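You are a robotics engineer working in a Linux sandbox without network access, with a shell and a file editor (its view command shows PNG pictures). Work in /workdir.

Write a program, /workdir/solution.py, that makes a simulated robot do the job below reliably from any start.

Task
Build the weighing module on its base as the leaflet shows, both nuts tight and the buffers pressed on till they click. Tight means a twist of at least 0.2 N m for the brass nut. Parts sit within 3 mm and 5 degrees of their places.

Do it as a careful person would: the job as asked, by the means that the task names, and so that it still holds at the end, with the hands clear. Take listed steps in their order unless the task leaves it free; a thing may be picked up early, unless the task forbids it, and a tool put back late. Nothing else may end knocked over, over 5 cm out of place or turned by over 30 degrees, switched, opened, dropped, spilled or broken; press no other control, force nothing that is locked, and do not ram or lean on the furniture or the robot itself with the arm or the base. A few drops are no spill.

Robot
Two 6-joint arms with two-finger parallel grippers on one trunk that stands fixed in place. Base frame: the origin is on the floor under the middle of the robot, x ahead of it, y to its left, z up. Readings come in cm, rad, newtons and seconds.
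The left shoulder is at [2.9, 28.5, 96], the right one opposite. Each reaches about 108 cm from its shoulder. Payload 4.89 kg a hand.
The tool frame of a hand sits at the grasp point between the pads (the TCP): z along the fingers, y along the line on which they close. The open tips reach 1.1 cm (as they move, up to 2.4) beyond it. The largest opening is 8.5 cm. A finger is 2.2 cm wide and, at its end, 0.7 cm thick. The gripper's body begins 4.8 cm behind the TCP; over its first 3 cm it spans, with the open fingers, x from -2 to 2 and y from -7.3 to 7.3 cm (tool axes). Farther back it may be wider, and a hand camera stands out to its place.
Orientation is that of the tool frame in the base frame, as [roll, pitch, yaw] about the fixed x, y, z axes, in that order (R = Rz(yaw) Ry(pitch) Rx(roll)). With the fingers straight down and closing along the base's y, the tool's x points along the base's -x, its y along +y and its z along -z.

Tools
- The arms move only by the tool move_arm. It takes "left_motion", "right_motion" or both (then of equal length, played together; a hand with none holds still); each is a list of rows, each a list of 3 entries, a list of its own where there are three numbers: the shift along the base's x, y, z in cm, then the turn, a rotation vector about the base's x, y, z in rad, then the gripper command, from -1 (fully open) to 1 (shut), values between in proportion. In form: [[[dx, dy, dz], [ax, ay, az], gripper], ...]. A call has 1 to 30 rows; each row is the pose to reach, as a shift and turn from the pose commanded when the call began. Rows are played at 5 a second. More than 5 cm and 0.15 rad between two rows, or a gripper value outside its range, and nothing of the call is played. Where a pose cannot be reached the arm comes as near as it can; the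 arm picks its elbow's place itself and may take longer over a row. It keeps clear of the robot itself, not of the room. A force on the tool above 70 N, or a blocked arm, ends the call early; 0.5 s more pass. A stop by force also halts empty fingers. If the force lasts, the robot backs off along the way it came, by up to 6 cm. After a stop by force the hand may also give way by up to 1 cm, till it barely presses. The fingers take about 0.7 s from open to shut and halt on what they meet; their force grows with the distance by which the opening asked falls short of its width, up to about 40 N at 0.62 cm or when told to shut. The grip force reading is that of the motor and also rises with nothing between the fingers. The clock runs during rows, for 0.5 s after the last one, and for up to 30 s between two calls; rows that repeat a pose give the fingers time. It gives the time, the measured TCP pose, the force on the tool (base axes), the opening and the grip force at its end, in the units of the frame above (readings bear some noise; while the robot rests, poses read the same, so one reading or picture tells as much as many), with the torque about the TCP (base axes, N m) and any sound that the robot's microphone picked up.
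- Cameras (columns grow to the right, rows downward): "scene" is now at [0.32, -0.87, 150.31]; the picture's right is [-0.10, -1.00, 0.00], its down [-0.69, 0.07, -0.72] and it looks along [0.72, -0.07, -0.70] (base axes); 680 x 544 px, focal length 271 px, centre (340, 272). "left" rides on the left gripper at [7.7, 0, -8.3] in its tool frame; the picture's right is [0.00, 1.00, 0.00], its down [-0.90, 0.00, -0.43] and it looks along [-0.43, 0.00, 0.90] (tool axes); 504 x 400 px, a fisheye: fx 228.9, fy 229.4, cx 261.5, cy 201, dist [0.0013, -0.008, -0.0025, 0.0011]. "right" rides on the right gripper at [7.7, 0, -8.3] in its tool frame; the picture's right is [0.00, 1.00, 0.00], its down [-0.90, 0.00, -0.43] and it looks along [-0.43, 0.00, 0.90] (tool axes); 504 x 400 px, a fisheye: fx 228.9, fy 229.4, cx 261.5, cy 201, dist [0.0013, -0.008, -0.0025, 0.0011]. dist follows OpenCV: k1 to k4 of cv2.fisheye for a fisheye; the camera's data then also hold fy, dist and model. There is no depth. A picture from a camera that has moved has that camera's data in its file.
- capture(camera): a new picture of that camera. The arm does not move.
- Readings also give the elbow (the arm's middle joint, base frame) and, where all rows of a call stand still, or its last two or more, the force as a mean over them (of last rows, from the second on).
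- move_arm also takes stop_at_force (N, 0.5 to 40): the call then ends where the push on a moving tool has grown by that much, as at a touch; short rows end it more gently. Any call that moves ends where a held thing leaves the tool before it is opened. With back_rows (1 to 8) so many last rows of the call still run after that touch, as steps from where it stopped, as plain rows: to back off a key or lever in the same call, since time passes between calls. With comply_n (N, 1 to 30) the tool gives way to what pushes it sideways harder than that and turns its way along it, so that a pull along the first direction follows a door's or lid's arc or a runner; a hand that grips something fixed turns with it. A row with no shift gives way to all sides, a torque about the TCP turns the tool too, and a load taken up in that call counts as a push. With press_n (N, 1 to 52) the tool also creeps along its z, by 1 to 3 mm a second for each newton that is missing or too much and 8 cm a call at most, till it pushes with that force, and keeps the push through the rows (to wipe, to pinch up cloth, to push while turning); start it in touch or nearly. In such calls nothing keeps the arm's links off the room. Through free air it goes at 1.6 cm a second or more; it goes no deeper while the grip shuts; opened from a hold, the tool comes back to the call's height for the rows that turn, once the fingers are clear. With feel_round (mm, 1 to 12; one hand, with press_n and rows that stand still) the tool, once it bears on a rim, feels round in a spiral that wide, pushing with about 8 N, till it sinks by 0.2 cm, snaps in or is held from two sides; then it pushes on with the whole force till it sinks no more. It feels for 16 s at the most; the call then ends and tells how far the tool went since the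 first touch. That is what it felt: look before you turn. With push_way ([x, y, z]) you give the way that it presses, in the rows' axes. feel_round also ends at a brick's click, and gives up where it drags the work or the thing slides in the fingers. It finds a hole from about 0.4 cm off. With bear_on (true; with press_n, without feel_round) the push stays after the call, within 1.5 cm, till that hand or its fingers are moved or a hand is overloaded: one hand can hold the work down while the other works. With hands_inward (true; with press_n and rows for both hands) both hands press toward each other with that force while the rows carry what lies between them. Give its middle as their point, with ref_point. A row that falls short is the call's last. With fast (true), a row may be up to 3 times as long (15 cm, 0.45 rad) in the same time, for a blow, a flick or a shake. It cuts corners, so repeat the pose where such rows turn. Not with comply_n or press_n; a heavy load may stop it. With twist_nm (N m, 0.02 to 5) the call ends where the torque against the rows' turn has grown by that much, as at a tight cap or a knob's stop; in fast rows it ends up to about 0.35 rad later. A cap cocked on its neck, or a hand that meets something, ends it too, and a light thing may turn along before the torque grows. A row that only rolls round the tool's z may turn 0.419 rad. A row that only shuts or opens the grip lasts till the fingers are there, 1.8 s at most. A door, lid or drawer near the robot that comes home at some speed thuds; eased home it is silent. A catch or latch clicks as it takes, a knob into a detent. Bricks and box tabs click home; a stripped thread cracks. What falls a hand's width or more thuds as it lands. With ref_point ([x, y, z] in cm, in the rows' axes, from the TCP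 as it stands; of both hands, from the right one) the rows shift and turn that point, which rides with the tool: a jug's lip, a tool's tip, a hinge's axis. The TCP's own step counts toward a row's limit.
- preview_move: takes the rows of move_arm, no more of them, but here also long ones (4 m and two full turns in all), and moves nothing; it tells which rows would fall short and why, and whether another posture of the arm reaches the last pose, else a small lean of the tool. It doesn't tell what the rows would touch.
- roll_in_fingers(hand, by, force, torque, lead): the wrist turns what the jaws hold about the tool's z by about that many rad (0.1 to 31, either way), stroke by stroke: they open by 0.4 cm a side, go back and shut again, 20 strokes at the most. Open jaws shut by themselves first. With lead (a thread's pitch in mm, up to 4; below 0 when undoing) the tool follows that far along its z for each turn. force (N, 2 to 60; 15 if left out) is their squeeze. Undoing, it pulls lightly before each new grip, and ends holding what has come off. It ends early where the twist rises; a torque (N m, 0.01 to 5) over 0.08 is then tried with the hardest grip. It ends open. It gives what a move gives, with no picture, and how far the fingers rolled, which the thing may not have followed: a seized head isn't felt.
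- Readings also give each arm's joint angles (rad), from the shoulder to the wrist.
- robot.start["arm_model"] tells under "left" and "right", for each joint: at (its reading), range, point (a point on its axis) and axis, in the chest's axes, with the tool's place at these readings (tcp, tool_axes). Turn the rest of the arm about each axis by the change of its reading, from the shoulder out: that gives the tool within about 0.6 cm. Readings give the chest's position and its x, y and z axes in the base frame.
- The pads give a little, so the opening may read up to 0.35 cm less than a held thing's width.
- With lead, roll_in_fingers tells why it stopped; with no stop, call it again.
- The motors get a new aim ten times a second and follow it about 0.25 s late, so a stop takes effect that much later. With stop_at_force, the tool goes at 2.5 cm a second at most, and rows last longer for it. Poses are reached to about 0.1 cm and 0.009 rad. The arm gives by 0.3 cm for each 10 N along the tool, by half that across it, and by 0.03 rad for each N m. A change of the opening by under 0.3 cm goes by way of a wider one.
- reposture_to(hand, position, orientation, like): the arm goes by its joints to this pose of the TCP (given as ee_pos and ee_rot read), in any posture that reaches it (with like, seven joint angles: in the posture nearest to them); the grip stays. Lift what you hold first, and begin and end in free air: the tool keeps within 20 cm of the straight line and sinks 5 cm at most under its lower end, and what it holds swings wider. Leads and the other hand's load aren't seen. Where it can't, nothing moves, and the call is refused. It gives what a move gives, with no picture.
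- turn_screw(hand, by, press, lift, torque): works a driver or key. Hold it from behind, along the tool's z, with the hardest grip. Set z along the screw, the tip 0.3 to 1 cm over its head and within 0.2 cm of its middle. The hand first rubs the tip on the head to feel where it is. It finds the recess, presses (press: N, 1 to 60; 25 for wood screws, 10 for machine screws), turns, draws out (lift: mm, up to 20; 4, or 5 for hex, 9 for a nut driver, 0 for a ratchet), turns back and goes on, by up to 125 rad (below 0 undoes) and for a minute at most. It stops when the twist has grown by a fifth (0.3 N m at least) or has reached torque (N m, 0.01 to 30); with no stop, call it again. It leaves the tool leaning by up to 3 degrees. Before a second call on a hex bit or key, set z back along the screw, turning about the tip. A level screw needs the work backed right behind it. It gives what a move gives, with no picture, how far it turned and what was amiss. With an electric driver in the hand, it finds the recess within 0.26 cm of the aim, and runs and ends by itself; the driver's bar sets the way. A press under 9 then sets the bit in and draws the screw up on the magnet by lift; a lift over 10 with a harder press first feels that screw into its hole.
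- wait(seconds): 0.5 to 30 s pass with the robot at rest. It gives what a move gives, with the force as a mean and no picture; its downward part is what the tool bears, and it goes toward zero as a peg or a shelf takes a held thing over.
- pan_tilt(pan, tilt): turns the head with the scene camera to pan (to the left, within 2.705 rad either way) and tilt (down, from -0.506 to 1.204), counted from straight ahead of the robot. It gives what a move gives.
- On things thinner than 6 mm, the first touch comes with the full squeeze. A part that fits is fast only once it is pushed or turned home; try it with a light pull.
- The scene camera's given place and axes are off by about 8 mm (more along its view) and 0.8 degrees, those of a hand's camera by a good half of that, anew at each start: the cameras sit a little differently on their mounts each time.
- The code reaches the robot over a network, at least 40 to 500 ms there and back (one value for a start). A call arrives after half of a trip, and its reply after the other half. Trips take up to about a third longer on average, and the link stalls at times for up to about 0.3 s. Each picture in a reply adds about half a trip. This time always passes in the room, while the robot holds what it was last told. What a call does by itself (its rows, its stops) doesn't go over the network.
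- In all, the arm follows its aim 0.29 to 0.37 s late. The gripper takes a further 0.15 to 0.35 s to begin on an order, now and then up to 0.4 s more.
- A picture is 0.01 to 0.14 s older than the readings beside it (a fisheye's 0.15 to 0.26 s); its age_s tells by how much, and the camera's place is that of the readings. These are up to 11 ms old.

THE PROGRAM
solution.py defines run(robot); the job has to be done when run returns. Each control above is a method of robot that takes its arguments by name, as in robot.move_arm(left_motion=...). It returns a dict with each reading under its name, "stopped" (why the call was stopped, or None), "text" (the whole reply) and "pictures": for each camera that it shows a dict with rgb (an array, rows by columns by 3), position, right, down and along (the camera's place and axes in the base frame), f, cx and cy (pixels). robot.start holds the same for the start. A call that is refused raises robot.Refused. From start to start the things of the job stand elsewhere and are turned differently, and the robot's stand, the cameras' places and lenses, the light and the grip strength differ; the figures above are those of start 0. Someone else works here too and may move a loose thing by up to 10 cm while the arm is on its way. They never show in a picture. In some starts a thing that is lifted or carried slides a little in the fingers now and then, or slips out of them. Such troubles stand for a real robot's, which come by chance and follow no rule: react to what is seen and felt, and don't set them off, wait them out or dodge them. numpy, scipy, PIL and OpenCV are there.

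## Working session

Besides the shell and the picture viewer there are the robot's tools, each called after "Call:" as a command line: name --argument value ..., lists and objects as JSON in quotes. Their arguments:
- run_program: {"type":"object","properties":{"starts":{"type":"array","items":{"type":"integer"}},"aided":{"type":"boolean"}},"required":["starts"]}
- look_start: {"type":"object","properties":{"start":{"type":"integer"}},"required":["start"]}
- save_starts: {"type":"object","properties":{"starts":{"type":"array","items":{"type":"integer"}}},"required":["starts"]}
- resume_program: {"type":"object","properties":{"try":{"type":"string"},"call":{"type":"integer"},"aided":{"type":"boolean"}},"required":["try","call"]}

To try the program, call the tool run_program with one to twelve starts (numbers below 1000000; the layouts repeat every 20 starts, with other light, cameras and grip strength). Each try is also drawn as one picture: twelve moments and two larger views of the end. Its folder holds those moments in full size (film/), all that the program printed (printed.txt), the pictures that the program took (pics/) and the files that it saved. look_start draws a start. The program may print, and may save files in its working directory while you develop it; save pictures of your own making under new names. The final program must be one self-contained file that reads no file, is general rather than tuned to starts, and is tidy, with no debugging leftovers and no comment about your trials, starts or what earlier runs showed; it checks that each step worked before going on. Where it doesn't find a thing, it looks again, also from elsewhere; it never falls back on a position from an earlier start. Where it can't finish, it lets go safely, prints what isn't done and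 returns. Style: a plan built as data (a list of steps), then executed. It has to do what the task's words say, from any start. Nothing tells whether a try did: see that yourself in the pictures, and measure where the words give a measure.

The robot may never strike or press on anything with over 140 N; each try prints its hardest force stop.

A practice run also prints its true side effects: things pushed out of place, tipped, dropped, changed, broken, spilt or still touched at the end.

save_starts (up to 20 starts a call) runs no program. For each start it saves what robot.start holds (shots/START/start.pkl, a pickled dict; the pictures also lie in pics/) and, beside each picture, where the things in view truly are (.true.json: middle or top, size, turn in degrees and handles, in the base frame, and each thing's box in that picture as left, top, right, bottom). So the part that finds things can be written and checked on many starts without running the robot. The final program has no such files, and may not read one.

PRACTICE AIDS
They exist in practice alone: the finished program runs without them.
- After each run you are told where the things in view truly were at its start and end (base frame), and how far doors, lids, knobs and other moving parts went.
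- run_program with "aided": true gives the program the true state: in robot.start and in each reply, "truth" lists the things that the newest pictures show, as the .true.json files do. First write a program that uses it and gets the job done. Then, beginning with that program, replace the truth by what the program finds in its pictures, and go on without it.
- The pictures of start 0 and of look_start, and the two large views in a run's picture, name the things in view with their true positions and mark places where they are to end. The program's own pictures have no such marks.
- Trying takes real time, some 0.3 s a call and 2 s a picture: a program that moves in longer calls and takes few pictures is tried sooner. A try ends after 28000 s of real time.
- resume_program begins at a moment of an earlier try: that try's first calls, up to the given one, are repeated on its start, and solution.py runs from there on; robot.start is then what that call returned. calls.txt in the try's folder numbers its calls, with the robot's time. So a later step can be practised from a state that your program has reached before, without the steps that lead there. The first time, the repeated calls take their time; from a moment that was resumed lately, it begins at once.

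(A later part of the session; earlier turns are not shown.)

View /workdir/v/z.png

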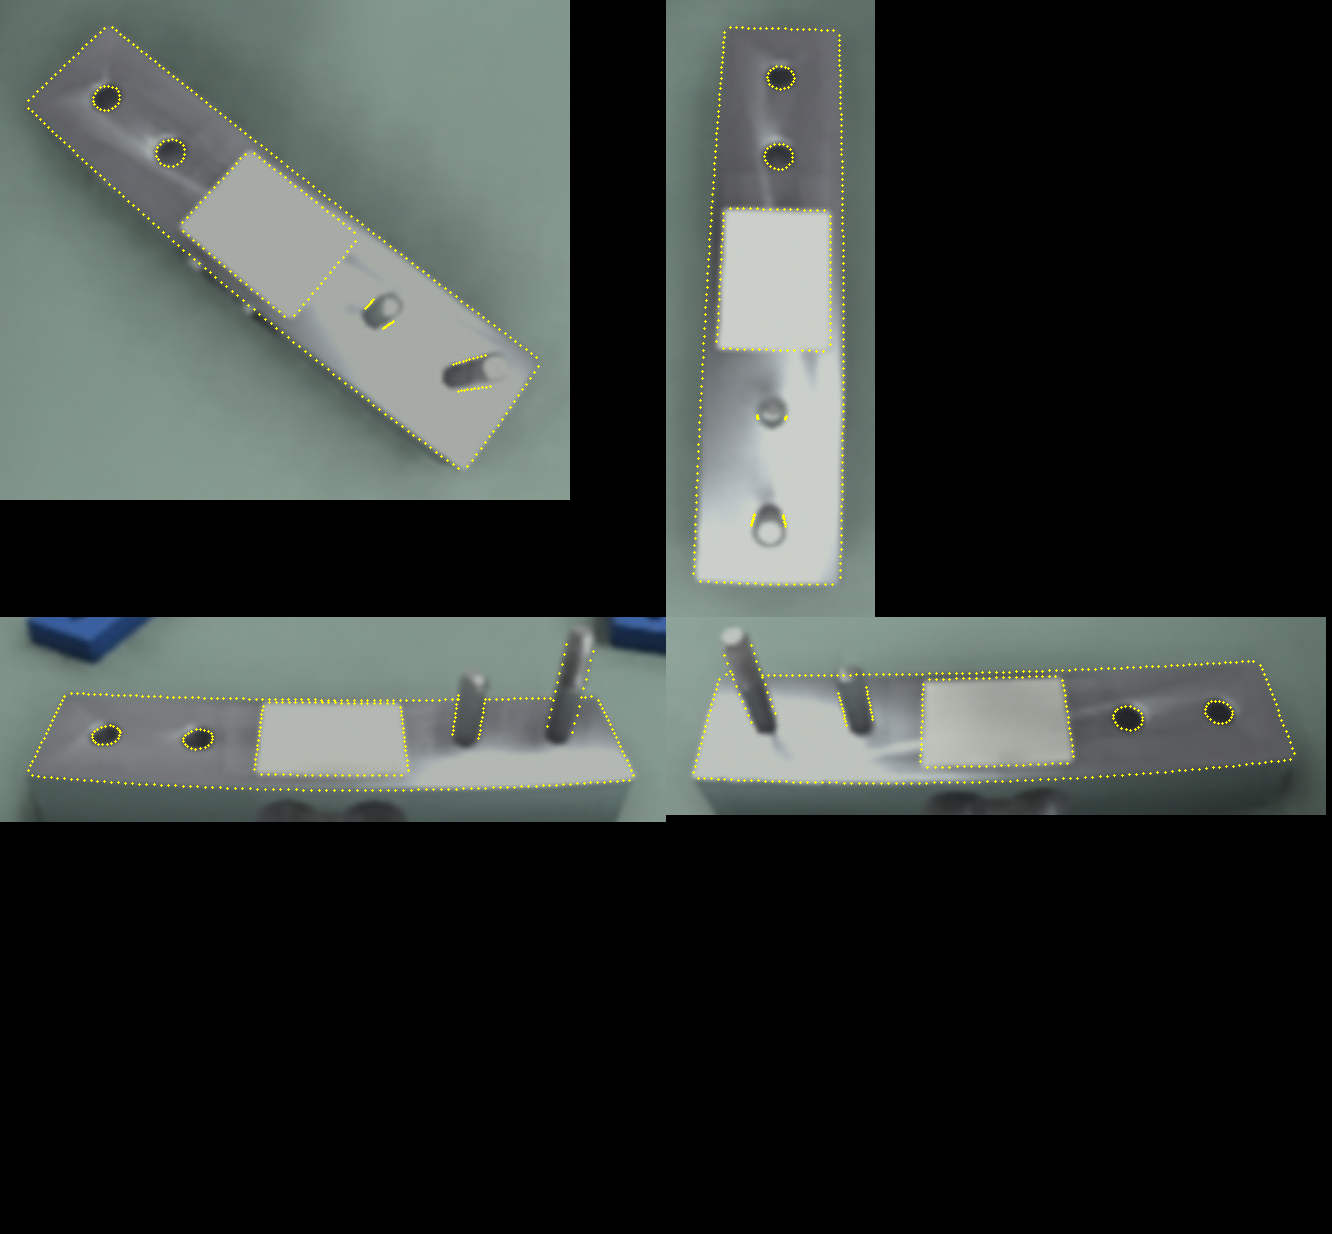

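```bash
cd /workdir; ls; ls dev; wc -l dev/p*.py; cat dev/p1_geom.py dev/p2_parts.py
```

```text
dev
pics
runs
shots
solution.py
start0
tools_list.py
v
build.py
c1.py
c2.py
c3.py
c4.py
c5.py
c6.py
calib0.py
cam.py
col.py
devtail.py
dims.py
e1.py
e2.py
e3.py
e4.py
e5.py
layouts.py
lib.py
log.sh
motion0.py
p1_geom.py
p2_parts.py
p3_vision.py
p4_arm.py
p5_bench.py
p6_plan.py
p7_job.py
p8_run.py
show.py
t1.py
t2.py
t3.py
t4.py
zoom.py
  181 dev/p1_geom.py
  143 dev/p2_parts.py
  310 dev/p3_vision.py
  124 dev/p4_arm.py
  124 dev/p5_bench.py
  173 dev/p6_plan.py
  311 dev/p7_job.py
    5 dev/p8_run.py
 1371 total
import functools
import itertools
import math
from dataclasses import dataclass, field

import cv2
import numpy as np
from scipy.spatial.transform import Rotation

# ----------------------------------------------------------------------------
# Frames (4 x 4 matrices, lengths in cm)
# ----------------------------------------------------------------------------


def frame(shift=(0, 0, 0), turn=(0, 0, 0)):
    """A pose from a shift and a rotation vector."""
    pose = np.eye(4)
    pose[:3, :3] = cv2.Rodrigues(np.array(turn, float))[0]
    pose[:3, 3] = shift
    return pose


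def flat(x, y, z, yaw=0.0):
    return frame((x, y, z), (0, 0, yaw))


def inverse(pose):
    out = np.eye(4)
    out[:3, :3] = pose[:3, :3].T
    out[:3, 3] = -pose[:3, :3].T @ pose[:3, 3]
    return out


def apply(pose, points):
    return np.asarray(points, float) @ pose[:3, :3].T + pose[:3, 3]


def shifted(pose, dx=0.0, dy=0.0, dz=0.0):
    return frame((dx, dy, dz)) @ pose


def turn_between(a, b):
    return Rotation.from_matrix(b[:3, :3] @ a[:3, :3].T).as_rotvec()


def blend(a, b, share):
    """The pose that lies that share of the way from a to b."""
    pose = frame(turn=share * turn_between(a, b)) @ a
    pose[:3, 3] = a[:3, 3] + share * (b[:3, 3] - a[:3, 3])
    return pose


def yaw_of(pose):
    return math.atan2(pose[1, 0] - pose[0, 1], pose[0, 0] + pose[1, 1])


def tilt_of(pose):
    return math.acos(np.clip(pose[2, 2], -1, 1))


def wrap(angle, period=2 * math.pi):
    return (angle + period / 2) % period - period / 2


def norm(vector):
    return float(np.linalg.norm(vector))


FINGERS_DOWN = frame(turn=(0, math.pi, 0))


def tool_pose(point, yaw=0.0, lean=0.0):
    """Fingers down at `point`, swung away from the hand's camera by `lean`."""
    return flat(*point, yaw) @ frame(turn=(0, -lean, 0)) @ FINGERS_DOWN


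# ----------------------------------------------------------------------------
# Shapes: solids that hide things, and edges that show in a picture
# ----------------------------------------------------------------------------


class Shape:
    STEP = 0.16

    def __init__(self):
        self.boxes, self.rounds = [], []
        self.points, self.tangents = np.zeros((0, 3)), np.zeros((0, 3))

    def _add(self, points, tangents):
        self.points = np.vstack([self.points, points])
        self.tangents = np.vstack([self.tangents, tangents])
        return self

    def line(self, a, b, step=STEP):
        a, b = np.array(a, float), np.array(b, float)
        length = norm(b - a)
        along = np.linspace(0.15, length - 0.15, max(2, int(length / step))) / length
        return self._add(a + along[:, None] * (b - a), np.tile((b - a) / length, (len(along), 1)))

    def loop(self, corners, z, step=STEP):
        for a, b in zip(corners, corners[1:] + corners[:1]):
            self.line((*a, z), (*b, z), step)
        return self

    def prism(self, corners, z0, z1, step=STEP):
        for corner in corners:
            self.line((*corner, z0), (*corner, z1), step)
        return self.loop(corners, z0, step).loop(corners, z1, step)

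    def circle(self, x, y, z, r):
        a = np.linspace(0, 2 * math.pi, max(20, int(50 * r)), endpoint=False)
        c, s, o = np.cos(a), np.sin(a), np.zeros_like(a)
        return self._add(np.c_[x + r * c, y + r * s, z + o], np.c_[-s, c, o])

    def box(self, x0, x1, y0, y1, z0, z1):
        self.boxes.append((np.array([x0, y0, z0], float), np.array([x1, y1, z1], float)))
        return self

    def round(self, x, y, z0, z1, r0, r1=None):
        self.rounds.append((x, y, z0, z1, r0, r0 if r1 is None else r1))
        return self

    def edges(self, eye):
        """Points and tangents of the fixed edges and of the outlines seen from `eye`."""
        points, tangents = [self.points], [self.tangents]
        for x, y, z0, z1, r0, r1 in self.rounds:
            away = math.hypot(eye[0] - x, eye[1] - y)
            cosine = (r0 + (r1 - r0) * (eye[2] - z0) / (z1 - z0)) / max(away, 1e-6)
            if abs(cosine) > 0.7 or z1 - z0 < 0.4:
                continue
            along = np.linspace(0.1, 0.9, 10)[:, None]
            for side in (-1, 1):
                a = math.atan2(eye[1] - y, eye[0] - x) + side * math.acos(cosine)
                foot = np.array([x + r0 * math.cos(a), y + r0 * math.sin(a), z0])
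                top = np.array([x + r1 * math.cos(a), y + r1 * math.sin(a), z1])
                points.append(foot + along * (top - foot))
                tangents.append(np.tile((top - foot) / norm(top - foot), (len(along), 1)))
        return np.vstack(points), np.vstack(tangents)

    def hides(self, eye, points, grow=-0.02):
        """Which of the points lie behind a solid, seen from `eye`."""
        way = points - eye
        way[np.abs(way) < 1e-9] = 1e-9
        hidden = np.zeros(len(points), bool)
        for low, high in self.boxes:
            a, b = (low - grow - eye) / way, (high + grow - eye) / way
            enter, leave = np.minimum(a, b).max(1), np.maximum(a, b).min(1)
            hidden |= (enter < leave) & (enter < 1) & (leave > 0)
        for x, y, z0, z1, r0, r1 in self.rounds:
            off = eye[:2] - (x, y)
            square = (way[:, :2] ** 2).sum(1)
            middle = -(way[:, :2] @ off) / square
            spread = middle ** 2 - (off @ off - (min(r0, r1) + grow) ** 2) / square
            half = np.sqrt(np.maximum(spread, 0))
            a, b = (z0 - grow - eye[2]) / way[:, 2], (z1 + grow - eye[2]) / way[:, 2]
            enter = np.maximum(middle - half, np.minimum(a, b))
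            leave = np.minimum(middle + half, np.maximum(a, b))
            hidden |= (enter < leave) & (enter < 1) & (leave > 0)
        return hidden

    def shelters(self, points, margin):
        """Which of the points lie in or under a solid, or within `margin` of that."""
        inside = np.zeros(len(points), bool)
        for low, high in self.boxes:
            inside |= (points < high + margin).all(1) & (points[:, :2] > low[:2] - margin).all(1)
        for x, y, _, z1, r0, r1 in self.rounds:
            near = np.hypot(points[:, 0] - x, points[:, 1] - y) < max(r0, r1) + margin
            inside |= near & (points[:, 2] < z1 + margin)
        return inside

    def bounds(self):
        corners = [corner for box in self.boxes for corner in box]
        for x, y, z0, z1, r0, r1 in self.rounds:
            corners += [(x - max(r0, r1), y - max(r0, r1), z0), (x + max(r0, r1), y + max(r0, r1), z1)]
        return np.min(corners, 0), np.max(corners, 0)


def rectangle(half_x, half_y):
    return [(-half_x, -half_y), (half_x, -half_y), (half_x, half_y), (-half_x, half_y)]


# ----------------------------------------------------------------------------
# The parts. Each has its foot at z = 0 and its length along x.
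# ----------------------------------------------------------------------------

PIN, HOLE = 0.3, 0.355
PLATE = 1.4    # height of the base's top face
CORNERS = [(x, y) for x in (5.0, -5.0) for y in (4.5, -4.5)]


@dataclass(frozen=True)
class Grip:
    """A place to hold a part: the pads lie along `yaw`, `width` apart, their tips at height `z`."""
    x: float
    y: float
    z: float
    yaw: float
    width: float
    cost: float = 0.0


def grips_all_round(z, width):
    return [Grip(0, 0, z, yaw, width) for yaw in np.arange(0, math.pi - 0.01, math.pi / 10)]


@dataclass(eq=False)
class Kind:
    name: str
    colour: str
    shape: Shape
    period: float                                # turn about z that changes nothing; 0 if round
    grips: list
    outline: Shape = None                        # the solid that shows in the kind's colour
    falls: list = field(default_factory=list)    # other ways in which it can come to rest

    def __post_init__(self):
        self.outline = self.outline or self.shape
        self.low, self.high = self.shape.bounds()
        self.middle = (self.low + self.high) / 2
        self.radius = norm(self.high[:2])


def slab(half_x, half_y, z0, z1, step=Shape.STEP):
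    return Shape().prism(rectangle(half_x, half_y), z0, z1, step).box(-half_x, half_x, -half_y, half_y, z0, z1)


def base_kind():
    shape = slab(10.5, 6.5, 0.4, PLATE, 0.3)
    shape.round(-7.2, 0, PLATE, 5.5, PIN).round(-5.0, 0, PLATE, 3.9, PIN).round(3.2, 0, PLATE, 2.3, 0.65)
    return Kind("base", "slate", shape, 2 * math.pi, [], slab(10.5, 6.5, 0.4, PLATE, 0.3))


def spacer_kind():
    shape = slab(2.2, 1.5, 0, 1.0).circle(-1.1, 0, 1.0, HOLE).circle(1.1, 0, 1.0, HOLE)
    return Kind("spacer block", "blue", shape, math.pi, [Grip(0, 0, 0.18, 0, 3.0), Grip(0, 0, 0.18, math.pi / 2, 4.4, 0.3)])


def cell_kind():
    shape = Shape().loop(rectangle(6.7, 1.5), 2.2).box(-6.7, 6.7, -1.5, 1.5, 0, 2.2)
    shape.circle(-5.3, 0, 2.2, HOLE).circle(-3.1, 0, 2.2, HOLE)
    shape.round(3.1, 0, 2.2, 3.7, PIN).round(5.3, 0, 2.2, 5.1, PIN)
    top = Shape().loop(rectangle(6.7, 1.5), 2.2).box(-6.7, 6.7, -1.5, 1.5, 2.19, 2.2)
    return Kind("load cell", "steel", shape, 2 * math.pi, [Grip(x, 0, 0.3, 0, 3.0, abs(x) / 2) for x in (0, -1.5, 1.5)], top)


def nut_kind():
    shape = Shape().round(0, 0, 0.55, 1.6, 1.325).round(0, 0, 0, 0.39, 0.6)
    shape.circle(0, 0, 0.55, 1.325).circle(0, 0, 1.6, 1.325).circle(0, 0, 1.6, 0.32)
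    return Kind("brass nut", "brass", shape, 0, grips_all_round(0.35, 2.65))


def carrier_kind():
    half = [(-5.8, -5.4), (-4.2, -5.4), (-4.2, -1.5), (4.2, -1.5), (4.2, -5.4), (5.8, -5.4)]
    corners = half + [(-x, -y) for x, y in half]
    shape, outline = Shape(), Shape()
    for body in (shape, outline):
        body.prism(corners, 0, 1.0, 0.22).box(-5.8, 5.8, -1.5, 1.5, 0, 1.0)
        body.box(-5.8, -4.2, -5.4, 5.4, 0, 1.0).box(4.2, 5.8, -5.4, 5.4, 0, 1.0)
    for x in (-2.2, 0, 2.2):
        shape.circle(x, 0, 1.0, HOLE)
    for x, y in CORNERS:
        shape.round(x, y, 1.0, 1.9, PIN)
    by_arms = [Grip(x, y * 0.65, 0.18, math.pi / 2, 1.6, 2.0) for x, y in CORNERS]
    return Kind("pan carrier", "red", shape, math.pi, [Grip(0, 0, 0.18, 0, 3.0)] + by_arms, outline)


def buffer_kind():
    shape = Shape().round(0, 0, 0, 2.1, 0.89).round(0, 0, 2.1, 3.1, 0.54, 0.21)
    shape.circle(0, 0, 0, 0.89).circle(0, 0, 2.1, 0.89).circle(0, 0, 3.1, 0.21)
    return Kind("pan buffer", "black", shape, 0, grips_all_round(0.5, 1.78))


def pan_kind():
    shape = Shape().loop(rectangle(7, 6), 2.0, 0.3).loop(rectangle(6.7, 5.7), 2.0, 0.3).box(-7, 7, -6, 6, 0, 0.3)
    for side in (-1, 1):
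        shape.box(*sorted((6.7 * side, 7 * side)), -6, 6, 0, 2.0).box(-7, 7, *sorted((5.7 * side, 6 * side)), 0, 2.0)
    for x, y in CORNERS:
        shape.circle(x, y, 0.3, 0.59)
    rim = Shape().loop(rectangle(7, 6), 2.0, 0.3).box(-7, 7, -6, 6, 1.99, 2.0)
    by_walls = [Grip(0, 5.85 * side, 0.5, 0, 0.3) for side in (-1, 1)] + [Grip(6.85 * side, 0, 0.5, math.pi / 2, 0.3, 0.2) for side in (-1, 1)]
    return Kind("weighing pan", "steel", shape, math.pi, by_walls, rim)


BASE, SPACER, CELL, NUT = base_kind(), spacer_kind(), cell_kind(), nut_kind()
CARRIER, BUFFER, PAN = carrier_kind(), buffer_kind(), pan_kind()
LOOSE_KINDS = (PAN, CELL, CARRIER, SPACER, NUT, BUFFER)


@dataclass(eq=False)
class Part:
    kind: Kind
    pose: np.ndarray
    score: float = 1.0

    @property
    def centre(self):
        return apply(self.pose, self.kind.middle)


def distance(a, b):
    return math.hypot(a[0] - b[0], a[1] - b[1])


# ----------------------------------------------------------------------------
# The gripper, in the tool frame
# ----------------------------------------------------------------------------

FULL_OPENING = 8.5


def tip_reach(opening):
    """How far the fingertips reach beyond the TCP; they swing on an arc."""
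    return 0.95 * math.sqrt(5.7 ** 2 - (opening / 2 - 0.55) ** 2) - 3.01


def finger_shape(opening):
    tip, shape = tip_reach(opening), Shape()
    for side in (-1, 1):
        for half_x, y0, y1, z0, z1 in ((1.1, 0, 0.75, 3.75, 0), (0.8, 0.7, 1.5, 4, 0.8), (1.9, 0.2, 2.6, 7, 3.2)):
            span = sorted((side * (opening / 2 + y0), side * (opening / 2 + y1)))
            shape.box(-half_x, half_x, *span, tip - z0, tip - z1)
    return shape
```

```bash
cd /workdir; cat dev/p3_vision.py dev/p4_arm.py
```

```text
# ----------------------------------------------------------------------------
# Pictures
# ----------------------------------------------------------------------------


def ramp(value, low, high):
    return np.clip((value - low) / (high - low), 0, 1)


def sample(image, pixels, mode=cv2.INTER_LINEAR):
    pixels = pixels.astype(np.float32)
    if pixels.ndim == 2:
        return sample(image, pixels[:, None], mode)[:, 0]
    return cv2.remap(image, pixels[..., 0], pixels[..., 1], mode, borderMode=cv2.BORDER_REPLICATE)


def picture_pose(picture):
    axes = np.stack([picture["right"], picture["down"], picture["along"]], 1)
    return frame(picture["position"], Rotation.from_matrix(axes).as_rotvec())


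class Camera:
    """A hand's camera: its given mount, the correction of that mount, and the bench's hue in it."""

    def __init__(self, picture, tool):
        self.mount, self.count = np.eye(4), 0
        self.correction = np.eye(4)
        self.hue = None
        self.note_mount(picture, tool)

    def note_mount(self, picture, tool):
        """Average the given mount over the pictures, as each reading bears some noise."""
        self.count += 1
        self.mount = blend(self.mount, inverse(tool) @ picture_pose(picture), 1 / self.count)


class View:
    """A fisheye picture, its colours divided by that of the bench."""

    LAST_CLEAR_ROW = 288

    def __init__(self, picture, camera, opening, bench_points):
        self.lens, self.camera, self.fingers = picture, camera, finger_shape(opening)
        self.given = picture_pose(picture)
        self.tool = self.given @ inverse(camera.mount)
        rgb = cv2.GaussianBlur(np.asarray(picture["rgb"], np.float32), (0, 0), 0.6)
        self.image = rgb / self._bench_colour(rgb, bench_points)
        logs = np.log(cv2.GaussianBlur(self.image, (0, 0), 0.6) + 0.05)
        self.redness, self.blueness = logs[..., 0] - logs[..., 1], logs[..., 2] - logs[..., 1]
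        self.lightness = logs.mean(2)
        self.maps = {}

    def _bench_colour(self, rgb, bench_points):
        colours = sample(rgb, self.pixels(bench_points[self.shows(bench_points)].reshape(-1, 3))) + 1
        hues = np.log(colours[:, [0, 2]] / colours[:, 1:2])
        hue = np.median(hues, 0) if self.camera.hue is None else self.camera.hue
        alike = np.ones(len(hues), bool)
        for width in (0.09, 0.06, 0.04):
            near = np.linalg.norm(hues - hue, axis=1) < width
            if near.sum() >= 10:
                alike, hue = near, np.median(hues[near], 0)
        self.camera.hue = hue
        return (np.median(colours[alike, 1]) * np.exp([hue[0], 0, hue[1]])).astype(np.float32)

    @property
    def pose(self):
        return self.given @ self.camera.correction

    def project(self, points):
        """Pixels of points that are given in the camera's frame."""
        x, y, z = points[..., 0], points[..., 1], points[..., 2]
        off_axis = np.hypot(x, y) + 1e-9
        angle = np.arctan2(off_axis, z)
        k, a2 = self.lens["dist"], angle * angle
        scale = angle * (1 + a2 * (k[0] + a2 * (k[1] + a2 * (k[2] + a2 * k[3])))) / off_axis
        return np.stack([self.lens["cx"] + self.lens["f"] * scale * x, self.lens["cy"] + self.lens["fy"] * scale * y], -1)

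    def pixels(self, points):
        return self.project(apply(inverse(self.pose), points))

    def shows(self, points, others=()):
        """Which points are in the picture and behind neither the fingers nor the other parts."""
        u, v = self.pixels(points).T
        clear = (v > 5) & (v < self.LAST_CLEAR_ROW) & (np.hypot(u - self.lens["cx"], v - self.lens["cy"]) < 232)
        for shape, pose, grow in [(self.fingers, self.tool, 0.12)] + [(p.kind.shape, p.pose, -0.02) for p in others]:
            into = inverse(pose)
            clear &= ~shape.hides(apply(into, self.pose[:3, 3]), apply(into, points), grow)
        return clear

    def tint(self, colour):
        """For each pixel, from 0 to 1, how much it is of that colour."""
        if colour not in self.maps:
            red, blue, light = self.redness, self.blueness, self.lightness
            pale = (1 - ramp(np.abs(red - blue), 0.3, 0.55)) * (1 - ramp(red - 0.1, 0.25, 0.5))
            self.maps[colour] = {
                "bench": lambda: (1 - ramp(np.hypot(red, blue), 0.05, 0.1)) * ramp(light, -0.9, -0.65),
                "blue": lambda: ramp(blue - red, 0.3, 0.7),
                "red": lambda: ramp(red + 0.5 * blue, 0.3, 0.7) * ramp(red - blue, 0.2, 0.4),
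                "brass": lambda: ramp(0.3 * red - blue, 0.15, 0.6) * (1 - ramp(red + 0.7 * blue, 0.2, 0.5)),
                "black": lambda: ramp(-light, 0.6, 1.1) * pale,
                "steel": lambda: ramp(red + 0.3 * blue, 0.03, 0.1) * pale * ramp(light, -1.15, -0.85),
                "slate": lambda: ramp(blue, 0.04, 0.13) * ramp(-light, 0.1, 0.35) * pale,
            }[colour]().astype(np.float32)
        return self.maps[colour]


# ----------------------------------------------------------------------------
# Fitting a part's edges to pictures
# ----------------------------------------------------------------------------


@dataclass
class Edges:
    """Edge points of a part as one picture would show them."""
    points: np.ndarray
    pixels: np.ndarray
    normals: np.ndarray     # across the edge in the picture; outward on the outline
    outer: np.ndarray
    share: float            # of the part's edge points, those that nothing else hides


def expected_edges(view, shape, pose, others):
    to_camera = inverse(view.pose) @ pose
    eye = inverse(to_camera)[:3, 3]
    points, tangents = shape.edges(eye)
    front = ~shape.hides(eye, points)
    points, tangents = points[front], tangents[front]
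    shown = view.shows(apply(pose, points), others)
    points, tangents = points[shown], tangents[shown]
    side = np.cross(points - eye, tangents)
    side *= 0.04 / (np.linalg.norm(side, axis=1, keepdims=True) + 1e-9)
    this, that = (shape.hides(eye, eye + 3 * (points + way - eye), 0) for way in (side, -side))
    side[this] *= -1
    pixels = view.project(apply(to_camera, points))
    along = view.project(apply(to_camera, points + 0.05 * tangents)) - pixels
    normals = along[:, ::-1] * (-1, 1) / (np.linalg.norm(along, axis=1, keepdims=True) + 1e-9)
    normals[((view.project(apply(to_camera, points + side)) - pixels) * normals).sum(1) < 0] *= -1
    return Edges(points, pixels, normals, this != that, shown.mean() if len(shown) else 0.0)


def find_steps(image, edges, reach, falling):
    """Across each edge point: where the picture changes most within `reach` pixels, and how strongly."""
    steps = np.arange(-reach - 1, reach + 1.01, 0.5)
    line = edges.pixels[:, None] + steps[None, :, None] * edges.normals[:, None]
    beside = (edges.normals[:, ::-1] * (-1, 1))[:, None]
    profile = sum(sample(image, line + k * beside, cv2.INTER_CUBIC) for k in (-0.8, 0, 0.8)) / 3
    change = profile[:, :-2] - profile[:, 2:]
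    if not falling:
        change = np.linalg.norm(change, axis=2) / np.sqrt(profile[:, 1:-1].mean(2) + 0.1)
    before, here, after = change[:, :-2], change[:, 1:-1], change[:, 2:]
    steps = steps[2:-2]
    peaks = np.where((here >= before) & (here >= after), here, 0) * np.exp(-0.5 * (steps / reach) ** 2)
    rows, best = np.arange(len(peaks)), peaks.argmax(1)
    before, here, after = before[rows, best], here[rows, best], after[rows, best]
    offset = steps[best] + 0.25 * (before - after) / np.minimum(before - 2 * here + after, -1e-6)
    return offset, np.where(peaks[rows, best] > 0, here, 0)


def crowded(edges):
    """Inner edge points that run too close beside another edge to be told from it."""
    apart = edges.pixels[None] - edges.pixels[:, None]
    across = np.abs((apart * edges.normals[:, None]).sum(2))
    close = (across > 0.7) & (across < 2.6) & (np.linalg.norm(apart, axis=2) < 4)
    return (close & (np.abs(edges.normals @ edges.normals.T) > 0.95)).any(1) & ~edges.outer


def match_edges(view, kind, pose, others, reach, by_colour):
    """The part's edge points, where the picture has them, their normals and their weights."""
    edges = expected_edges(view, kind.outline if by_colour or kind is BASE else kind.shape, pose, others)
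    if len(edges.points) < 4:
        return np.zeros((0, 3)), np.zeros((0, 2)), np.zeros((0, 2)), np.zeros(0)
    offset, strength = find_steps(view.tint(kind.colour) if by_colour else view.image, edges, reach, by_colour)
    weight = ramp(strength, 0.05, 0.2) if by_colour else ramp(strength, 0.025, 0.1)
    use = edges.outer if by_colour or kind in (BASE, BUFFER) else ~crowded(edges)
    found = edges.pixels + offset[:, None] * edges.normals
    return edges.points[use], found[use], edges.normals[use], weight[use]


COARSE = ((9, True), (6, True), (3.5, True), (2, False), (1.5, False))
FINE = ((3, True), (2, False), (1.5, False), (1.5, False))


def fit(views, kind, arrange, spread, stages, others=()):
    """Parameters x, within about `spread` of zero, for which the kind's edges match the views.

    arrange(x) gives the part's pose; it may also adjust the cameras.
    """
    x, prior = np.zeros(len(spread)), np.diag(1 / np.square(spread))
    for reach, by_colour in stages:
        pose = arrange(x)
        matches = [match_edges(view, kind, pose, others, reach, by_colour) for view in views]
        weight = np.concatenate([match[3] for match in matches])

        def misfit(x):
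            pose = arrange(x)
            return np.concatenate([((view.project(apply(inverse(view.pose) @ pose, points)) - found) * normals).sum(1)
                                   for view, (points, found, normals, _) in zip(views, matches)])

        error = misfit(x)
        slope = np.stack([(misfit(x + 1e-5 * unit) - error) / 1e-5 for unit in np.eye(len(x))], 1)
        step = np.zeros(len(x))
        for width in (1.0, 0.5, 0.3, 0.3):
            trust = (weight / (1 + ((error + slope @ step) / (width * reach)) ** 2))[:, None] * slope
            step = -np.linalg.solve(trust.T @ slope + prior, trust.T @ error + prior @ x)
        x = x + step
    return arrange(x)


def agreement(view, kind, pose, others=()):
    """From 0 to 1, how well the picture bears out the part at that pose; and the share of it in sight."""
    edges = expected_edges(view, kind.outline, pose, others)
    if edges.outer.sum() < 8:
        return 0.0, 0.0
    pixels, normals = edges.pixels[edges.outer], edges.normals[edges.outer]
    tint = view.tint(kind.colour)
    colour = np.clip(sample(tint, pixels - 2.2 * normals) - 0.7 * sample(tint, pixels + 2.2 * normals), 0, 1).mean()
    points, found, _, weight = match_edges(view, kind, pose, others, 2.5, False)
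    off = np.linalg.norm(found - view.pixels(apply(pose, points)), axis=1)
    edge = (weight * np.exp(-0.5 * (off / 0.9) ** 2)).sum() / max(len(off), 1)
    return math.sqrt(colour * edge), edges.share


def bench_around(view, kind, pose, others):
    """The share of bare bench just outside the part's outline."""
    edges = expected_edges(view, kind.shape if kind is not BASE else kind.outline, pose, others)
    scale = view.lens["f"] / norm(pose[:3, 3] - view.pose[:3, 3])
    around = (edges.pixels + (2 + 0.5 * scale) * edges.normals)[edges.outer]
    return float(sample(view.tint("bench"), around).mean()) if len(around) else 0.0


def fit_standing(views, kind, pose, others=(), stages=COARSE, slide=1.0):
    """The pose of a part that may have slid and turned on what it stands on."""
    pivot = frame(apply(pose, kind.middle))
    upright_round = kind.period == 0 and abs(pose[2, 2]) > 0.99
    spread = (slide, slide, 1e-6 if upright_round else 0.2 * slide)
    return fit(views, kind, lambda x: pivot @ flat(x[0], x[1], 0, x[2]) @ inverse(pivot) @ pose, spread, stages, others)


# ----------------------------------------------------------------------------
# Finding parts on the bench
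# ----------------------------------------------------------------------------

GRID = 0.2


def grid_points(x0, x1, y0, y1, z, step):
    x, y = np.meshgrid(np.arange(x0, x1 + 1e-6, step), np.arange(y0, y1 + 1e-6, step), indexing="ij")
    return np.stack([x, y, np.full_like(x, z)], -1)


def footprint_kernel(kind, rest, yaw):
    """Positive over what the part covers from above, negative on a ring round that."""
    half = GRID * math.ceil((norm(kind.high - kind.low) / 2 + 1.0) / GRID)
    points = grid_points(-half, half, -half, half, -1, GRID)
    into = inverse(flat(0, 0, 0, yaw) @ rest)
    inside = kind.outline.hides(apply(into, (0, 0, 1e4)), apply(into, points.reshape(-1, 3)), 0).reshape(points.shape[:2])
    ring = (cv2.distanceTransform(np.uint8(~inside), cv2.DIST_L2, 3) * GRID < 1.0) & ~inside
    return (inside / inside.sum() - 0.8 * ring / ring.sum()).astype(np.float32)


def candidates(view, kind, rest, bench, region, others):
    """Poses at which the picture, laid onto the bench, has a patch of the kind's colour and form."""
    height = apply(rest, np.mean(kind.outline.bounds(), 0))[2]
    points = grid_points(*region, bench + height, GRID)
    shown = view.shows(points.reshape(-1, 3), others).reshape(points.shape[:2])
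    tint = sample(view.tint(kind.colour), view.pixels(points)) * shown.astype(np.float32)
    if tint.max() < 0.5:
        return []
    round_ = kind.period == 0 and abs(rest[2, 2]) > 0.99
    yaws = [0.0] if round_ else np.arange(0, math.pi, math.pi / 18)
    scores = np.stack([cv2.filter2D(tint, -1, footprint_kernel(kind, rest, yaw), borderType=cv2.BORDER_CONSTANT) for yaw in yaws])
    best, found = scores.max(0), []
    while best.max() > 0.35 and len(found) < 8:
        i, j = np.unravel_index(best.argmax(), best.shape)
        found.append(flat(*points[i, j, :2], bench, yaws[scores[:, i, j].argmax()]) @ rest)
        best[np.linalg.norm(points[..., :2] - points[i, j, :2], axis=2) < max(kind.radius, 1.6)] = 0
    return found


def ends_match(view, kind, pose, others):
    """How much of the load cell's holes and pins the picture has where this pose puts them."""
    points, found, _, weight = match_edges(view, kind, pose, others, 2, False)
    inner = (np.abs(points[:, 1]) < 1) & (np.abs(points[:, 0]) < 6.2)
    off = np.linalg.norm(found - view.pixels(apply(pose, points)), axis=1)
    return (weight * np.exp(-0.5 * off ** 2))[inner].sum() / max(inner.sum(), 1)


def detect(view, kind, bench, region, others=()):
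    """The parts of a kind that the picture shows in a region (x0, x1, y0, y1) of the bench."""
    parts = []
    for rest in [np.eye(4)] + kind.falls:
        for pose in candidates(view, kind, rest, bench, region, others):
            ways = [pose, pose @ flat(0, 0, 0, math.pi)] if kind is CELL else [pose]
            ways = [fit_standing([view], kind, way, others) for way in ways]
            pose = max(ways, key=lambda way: ends_match(view, kind, way, others)) if kind is CELL else ways[0]
            score, share = agreement(view, kind, pose, others)
            if score > 0.45 and share > 0.6 and bench_around(view, kind, pose, others) > 0.5:
                parts.append(Part(kind, pose, score))
    return best_apart(parts)


def best_apart(parts):
    """Of parts that would fill the same place, the best seen."""
    kept = []
    for part in sorted(parts, key=lambda part: -part.score):
        if all(distance(part.centre, other.centre) > 1.1 * part.kind.high[1] + 0.5 for other in kept):
            kept.append(part)
    return kept


# ----------------------------------------------------------------------------
# An arm
# ----------------------------------------------------------------------------


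class Arm:
    ROW_SHIFT, ROW_TURN = 4.0, 0.14
    WRIST_LIMIT = 2.92

    def __init__(self, robot, name):
        self.robot, self.name, self.reply = robot, name, robot.start
        self.aim, self.grip = self.pose, -1.0
        self.held, self.width = None, 0.0    # the part in the fingers, posed in the tool frame, and its width there
        self.camera = Camera(robot.start["pictures"][name], self.pose)
        model = robot.start["arm_model"][name]
        points, axes = np.array(model["point"]), np.array(model["axis"])

        def link(a, b):
            return norm(np.cross(points[b] - points[a], axes[1]))

        self.shoulder = points[0] + robot.start["chest position"]
        self.span = link(1, 3) + link(3, 4)
        self.wrist_link = link(4, 6) if link(5, 6) < 1 else abs((points[6] - points[5]) @ axes[5])
        self.hand_length = norm(np.cross(np.array(model["tcp"]) - points[5], axes[5]))
        self.side_step = float((points[5] - points[0]) @ axes[1])

    def read(self, name):
        return self.reply[f"{self.name}_{name}"]

    @property
    def pose(self):
        return frame(self.read("ee_pos"), Rotation.from_euler("xyz", self.read("ee_rot")).as_rotvec())

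    @property
    def opening(self):
        return self.read("grip_width")

    def posture(self, pose):
        """For a tool pose: the forearm's end, the arm's heading and the wrist's roll."""
        fx, fy, fz = fingers = pose[:3, 2]
        wrist = pose[:3, 3] - self.hand_length * fingers - self.shoulder
        heading = math.atan2(wrist[1], wrist[0]) - math.asin(self.side_step / max(math.hypot(*wrist[:2]), 20))
        c, s = math.cos(heading), math.sin(heading)
        outward = np.array([-fz * c, -fz * s, fx * c + fy * s]) / math.hypot(fz, fx * c + fy * s)
        forearm = wrist - self.side_step * np.array([-s, c, 0]) - self.wrist_link * outward
        return forearm, heading, math.atan2(pose[:3, 1] @ -outward, pose[:3, 0] @ -outward)

    def slack(self, pose):
        """How much farther the arm could stretch."""
        return self.span - norm(self.posture(pose)[0])

    def roll(self, pose):
        return self.posture(pose)[2]

    def reaches(self, pose, slack=0.5):
        forearm, _, roll = self.posture(pose)
        return self.span - norm(forearm) > slack and abs(roll) < self.WRIST_LIMIT

    def within_reach(self, pose, slack=1.0):
        """The pose, drawn in toward the shoulder as far as the arm needs."""
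        inward = self.shoulder[:2] - pose[:2, 3]
        while self.slack(pose) < slack:
            pose = shifted(pose, *(0.3 * inward / norm(inward)))
        return pose

    def unwound(self, pose):
        """A tool pose as position, lean and the yaw that the wrist gets to without passing its stop."""
        axis = np.cross((0, 0, -1), pose[:3, 2])
        lean = axis / (norm(axis) + 1e-12) * math.acos(np.clip(-pose[2, 2], -1, 1))
        yaw = yaw_of(frame(turn=-lean) @ pose @ inverse(FINGERS_DOWN))
        _, heading, roll = self.posture(pose)
        return np.r_[pose[:3, 3], lean, heading + roll + wrap(yaw - heading - roll)]

    def path(self, *poses, step=ROW_SHIFT):
        """The poses of the rows that lead from the first tool pose through the others."""
        rows = []
        for a, b in zip(map(self.unwound, poses), map(self.unwound, poses[1:])):
            turn = math.hypot(norm(b[3:6] - a[3:6]), b[6] - a[6]) * 1.05
            count = math.ceil(max(norm(b[:3] - a[:3]) / step, turn / self.ROW_TURN, 1e-3))
            rows += [frame(p[:3], p[3:6]) @ flat(0, 0, 0, p[6]) @ FINGERS_DOWN for p in np.linspace(a, b, count + 1)[1:]]
        return rows

    def play(self, poses, **options):
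        """Go through the poses in as few calls as may be. Tells whether no call was stopped."""
        while poses:
            count = next((k for k, pose in enumerate(poses[:30]) if norm(turn_between(self.aim, pose)) > 2.8), 30)
            batch, poses = poses[:count], poses[count:]
            rows = [[(pose[:3, 3] - self.aim[:3, 3]).tolist(), turn_between(self.aim, pose).tolist(), self.grip] for pose in batch]
            self.reply = self.robot.move_arm(**{f"{self.name}_motion": rows}, **options)
            self.aim = batch[-1]
            if self.reply["stopped"]:
                self.aim = self.pose
                return False
            if norm(self.pose[:3, 3] - self.aim[:3, 3]) > 0.4 or norm(turn_between(self.aim, self.pose)) > 0.03:
                self.aim = self.pose
        return True

    def move(self, *goals, step=ROW_SHIFT, **options):
        """A move through free air; where it ends also corrects what the arm is thought to aim at."""
        poses = self.path(self.aim, *goals, step=step)
        arrived = self.play(poses + poses[-1:] * 2, **options)
        self.aim = blend(self.aim, self.pose, 0.5)
        return arrived

    def press(self, force, poses=None, **options):
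        """Push along the fingers with that force, standing still or while going through the poses."""
        unstopped = self.play(poses or [self.aim] * 2, press_n=force, **options)
        self.aim = self.pose
        return unstopped

    def use(self, control, **arguments):
        """Call one of the robot's other controls for this hand."""
        self.reply = getattr(self.robot, control)(hand=self.name, **arguments)
        self.aim = self.pose
        return self.reply

    def work_fingers(self, opening):
        """Open the fingers that wide; 0 shuts them."""
        grip = float(np.clip(1 - 2 * opening / FULL_OPENING, -1, 1))
        if grip != self.grip:
            self.grip = grip
            self.play([self.aim] * 2)
```

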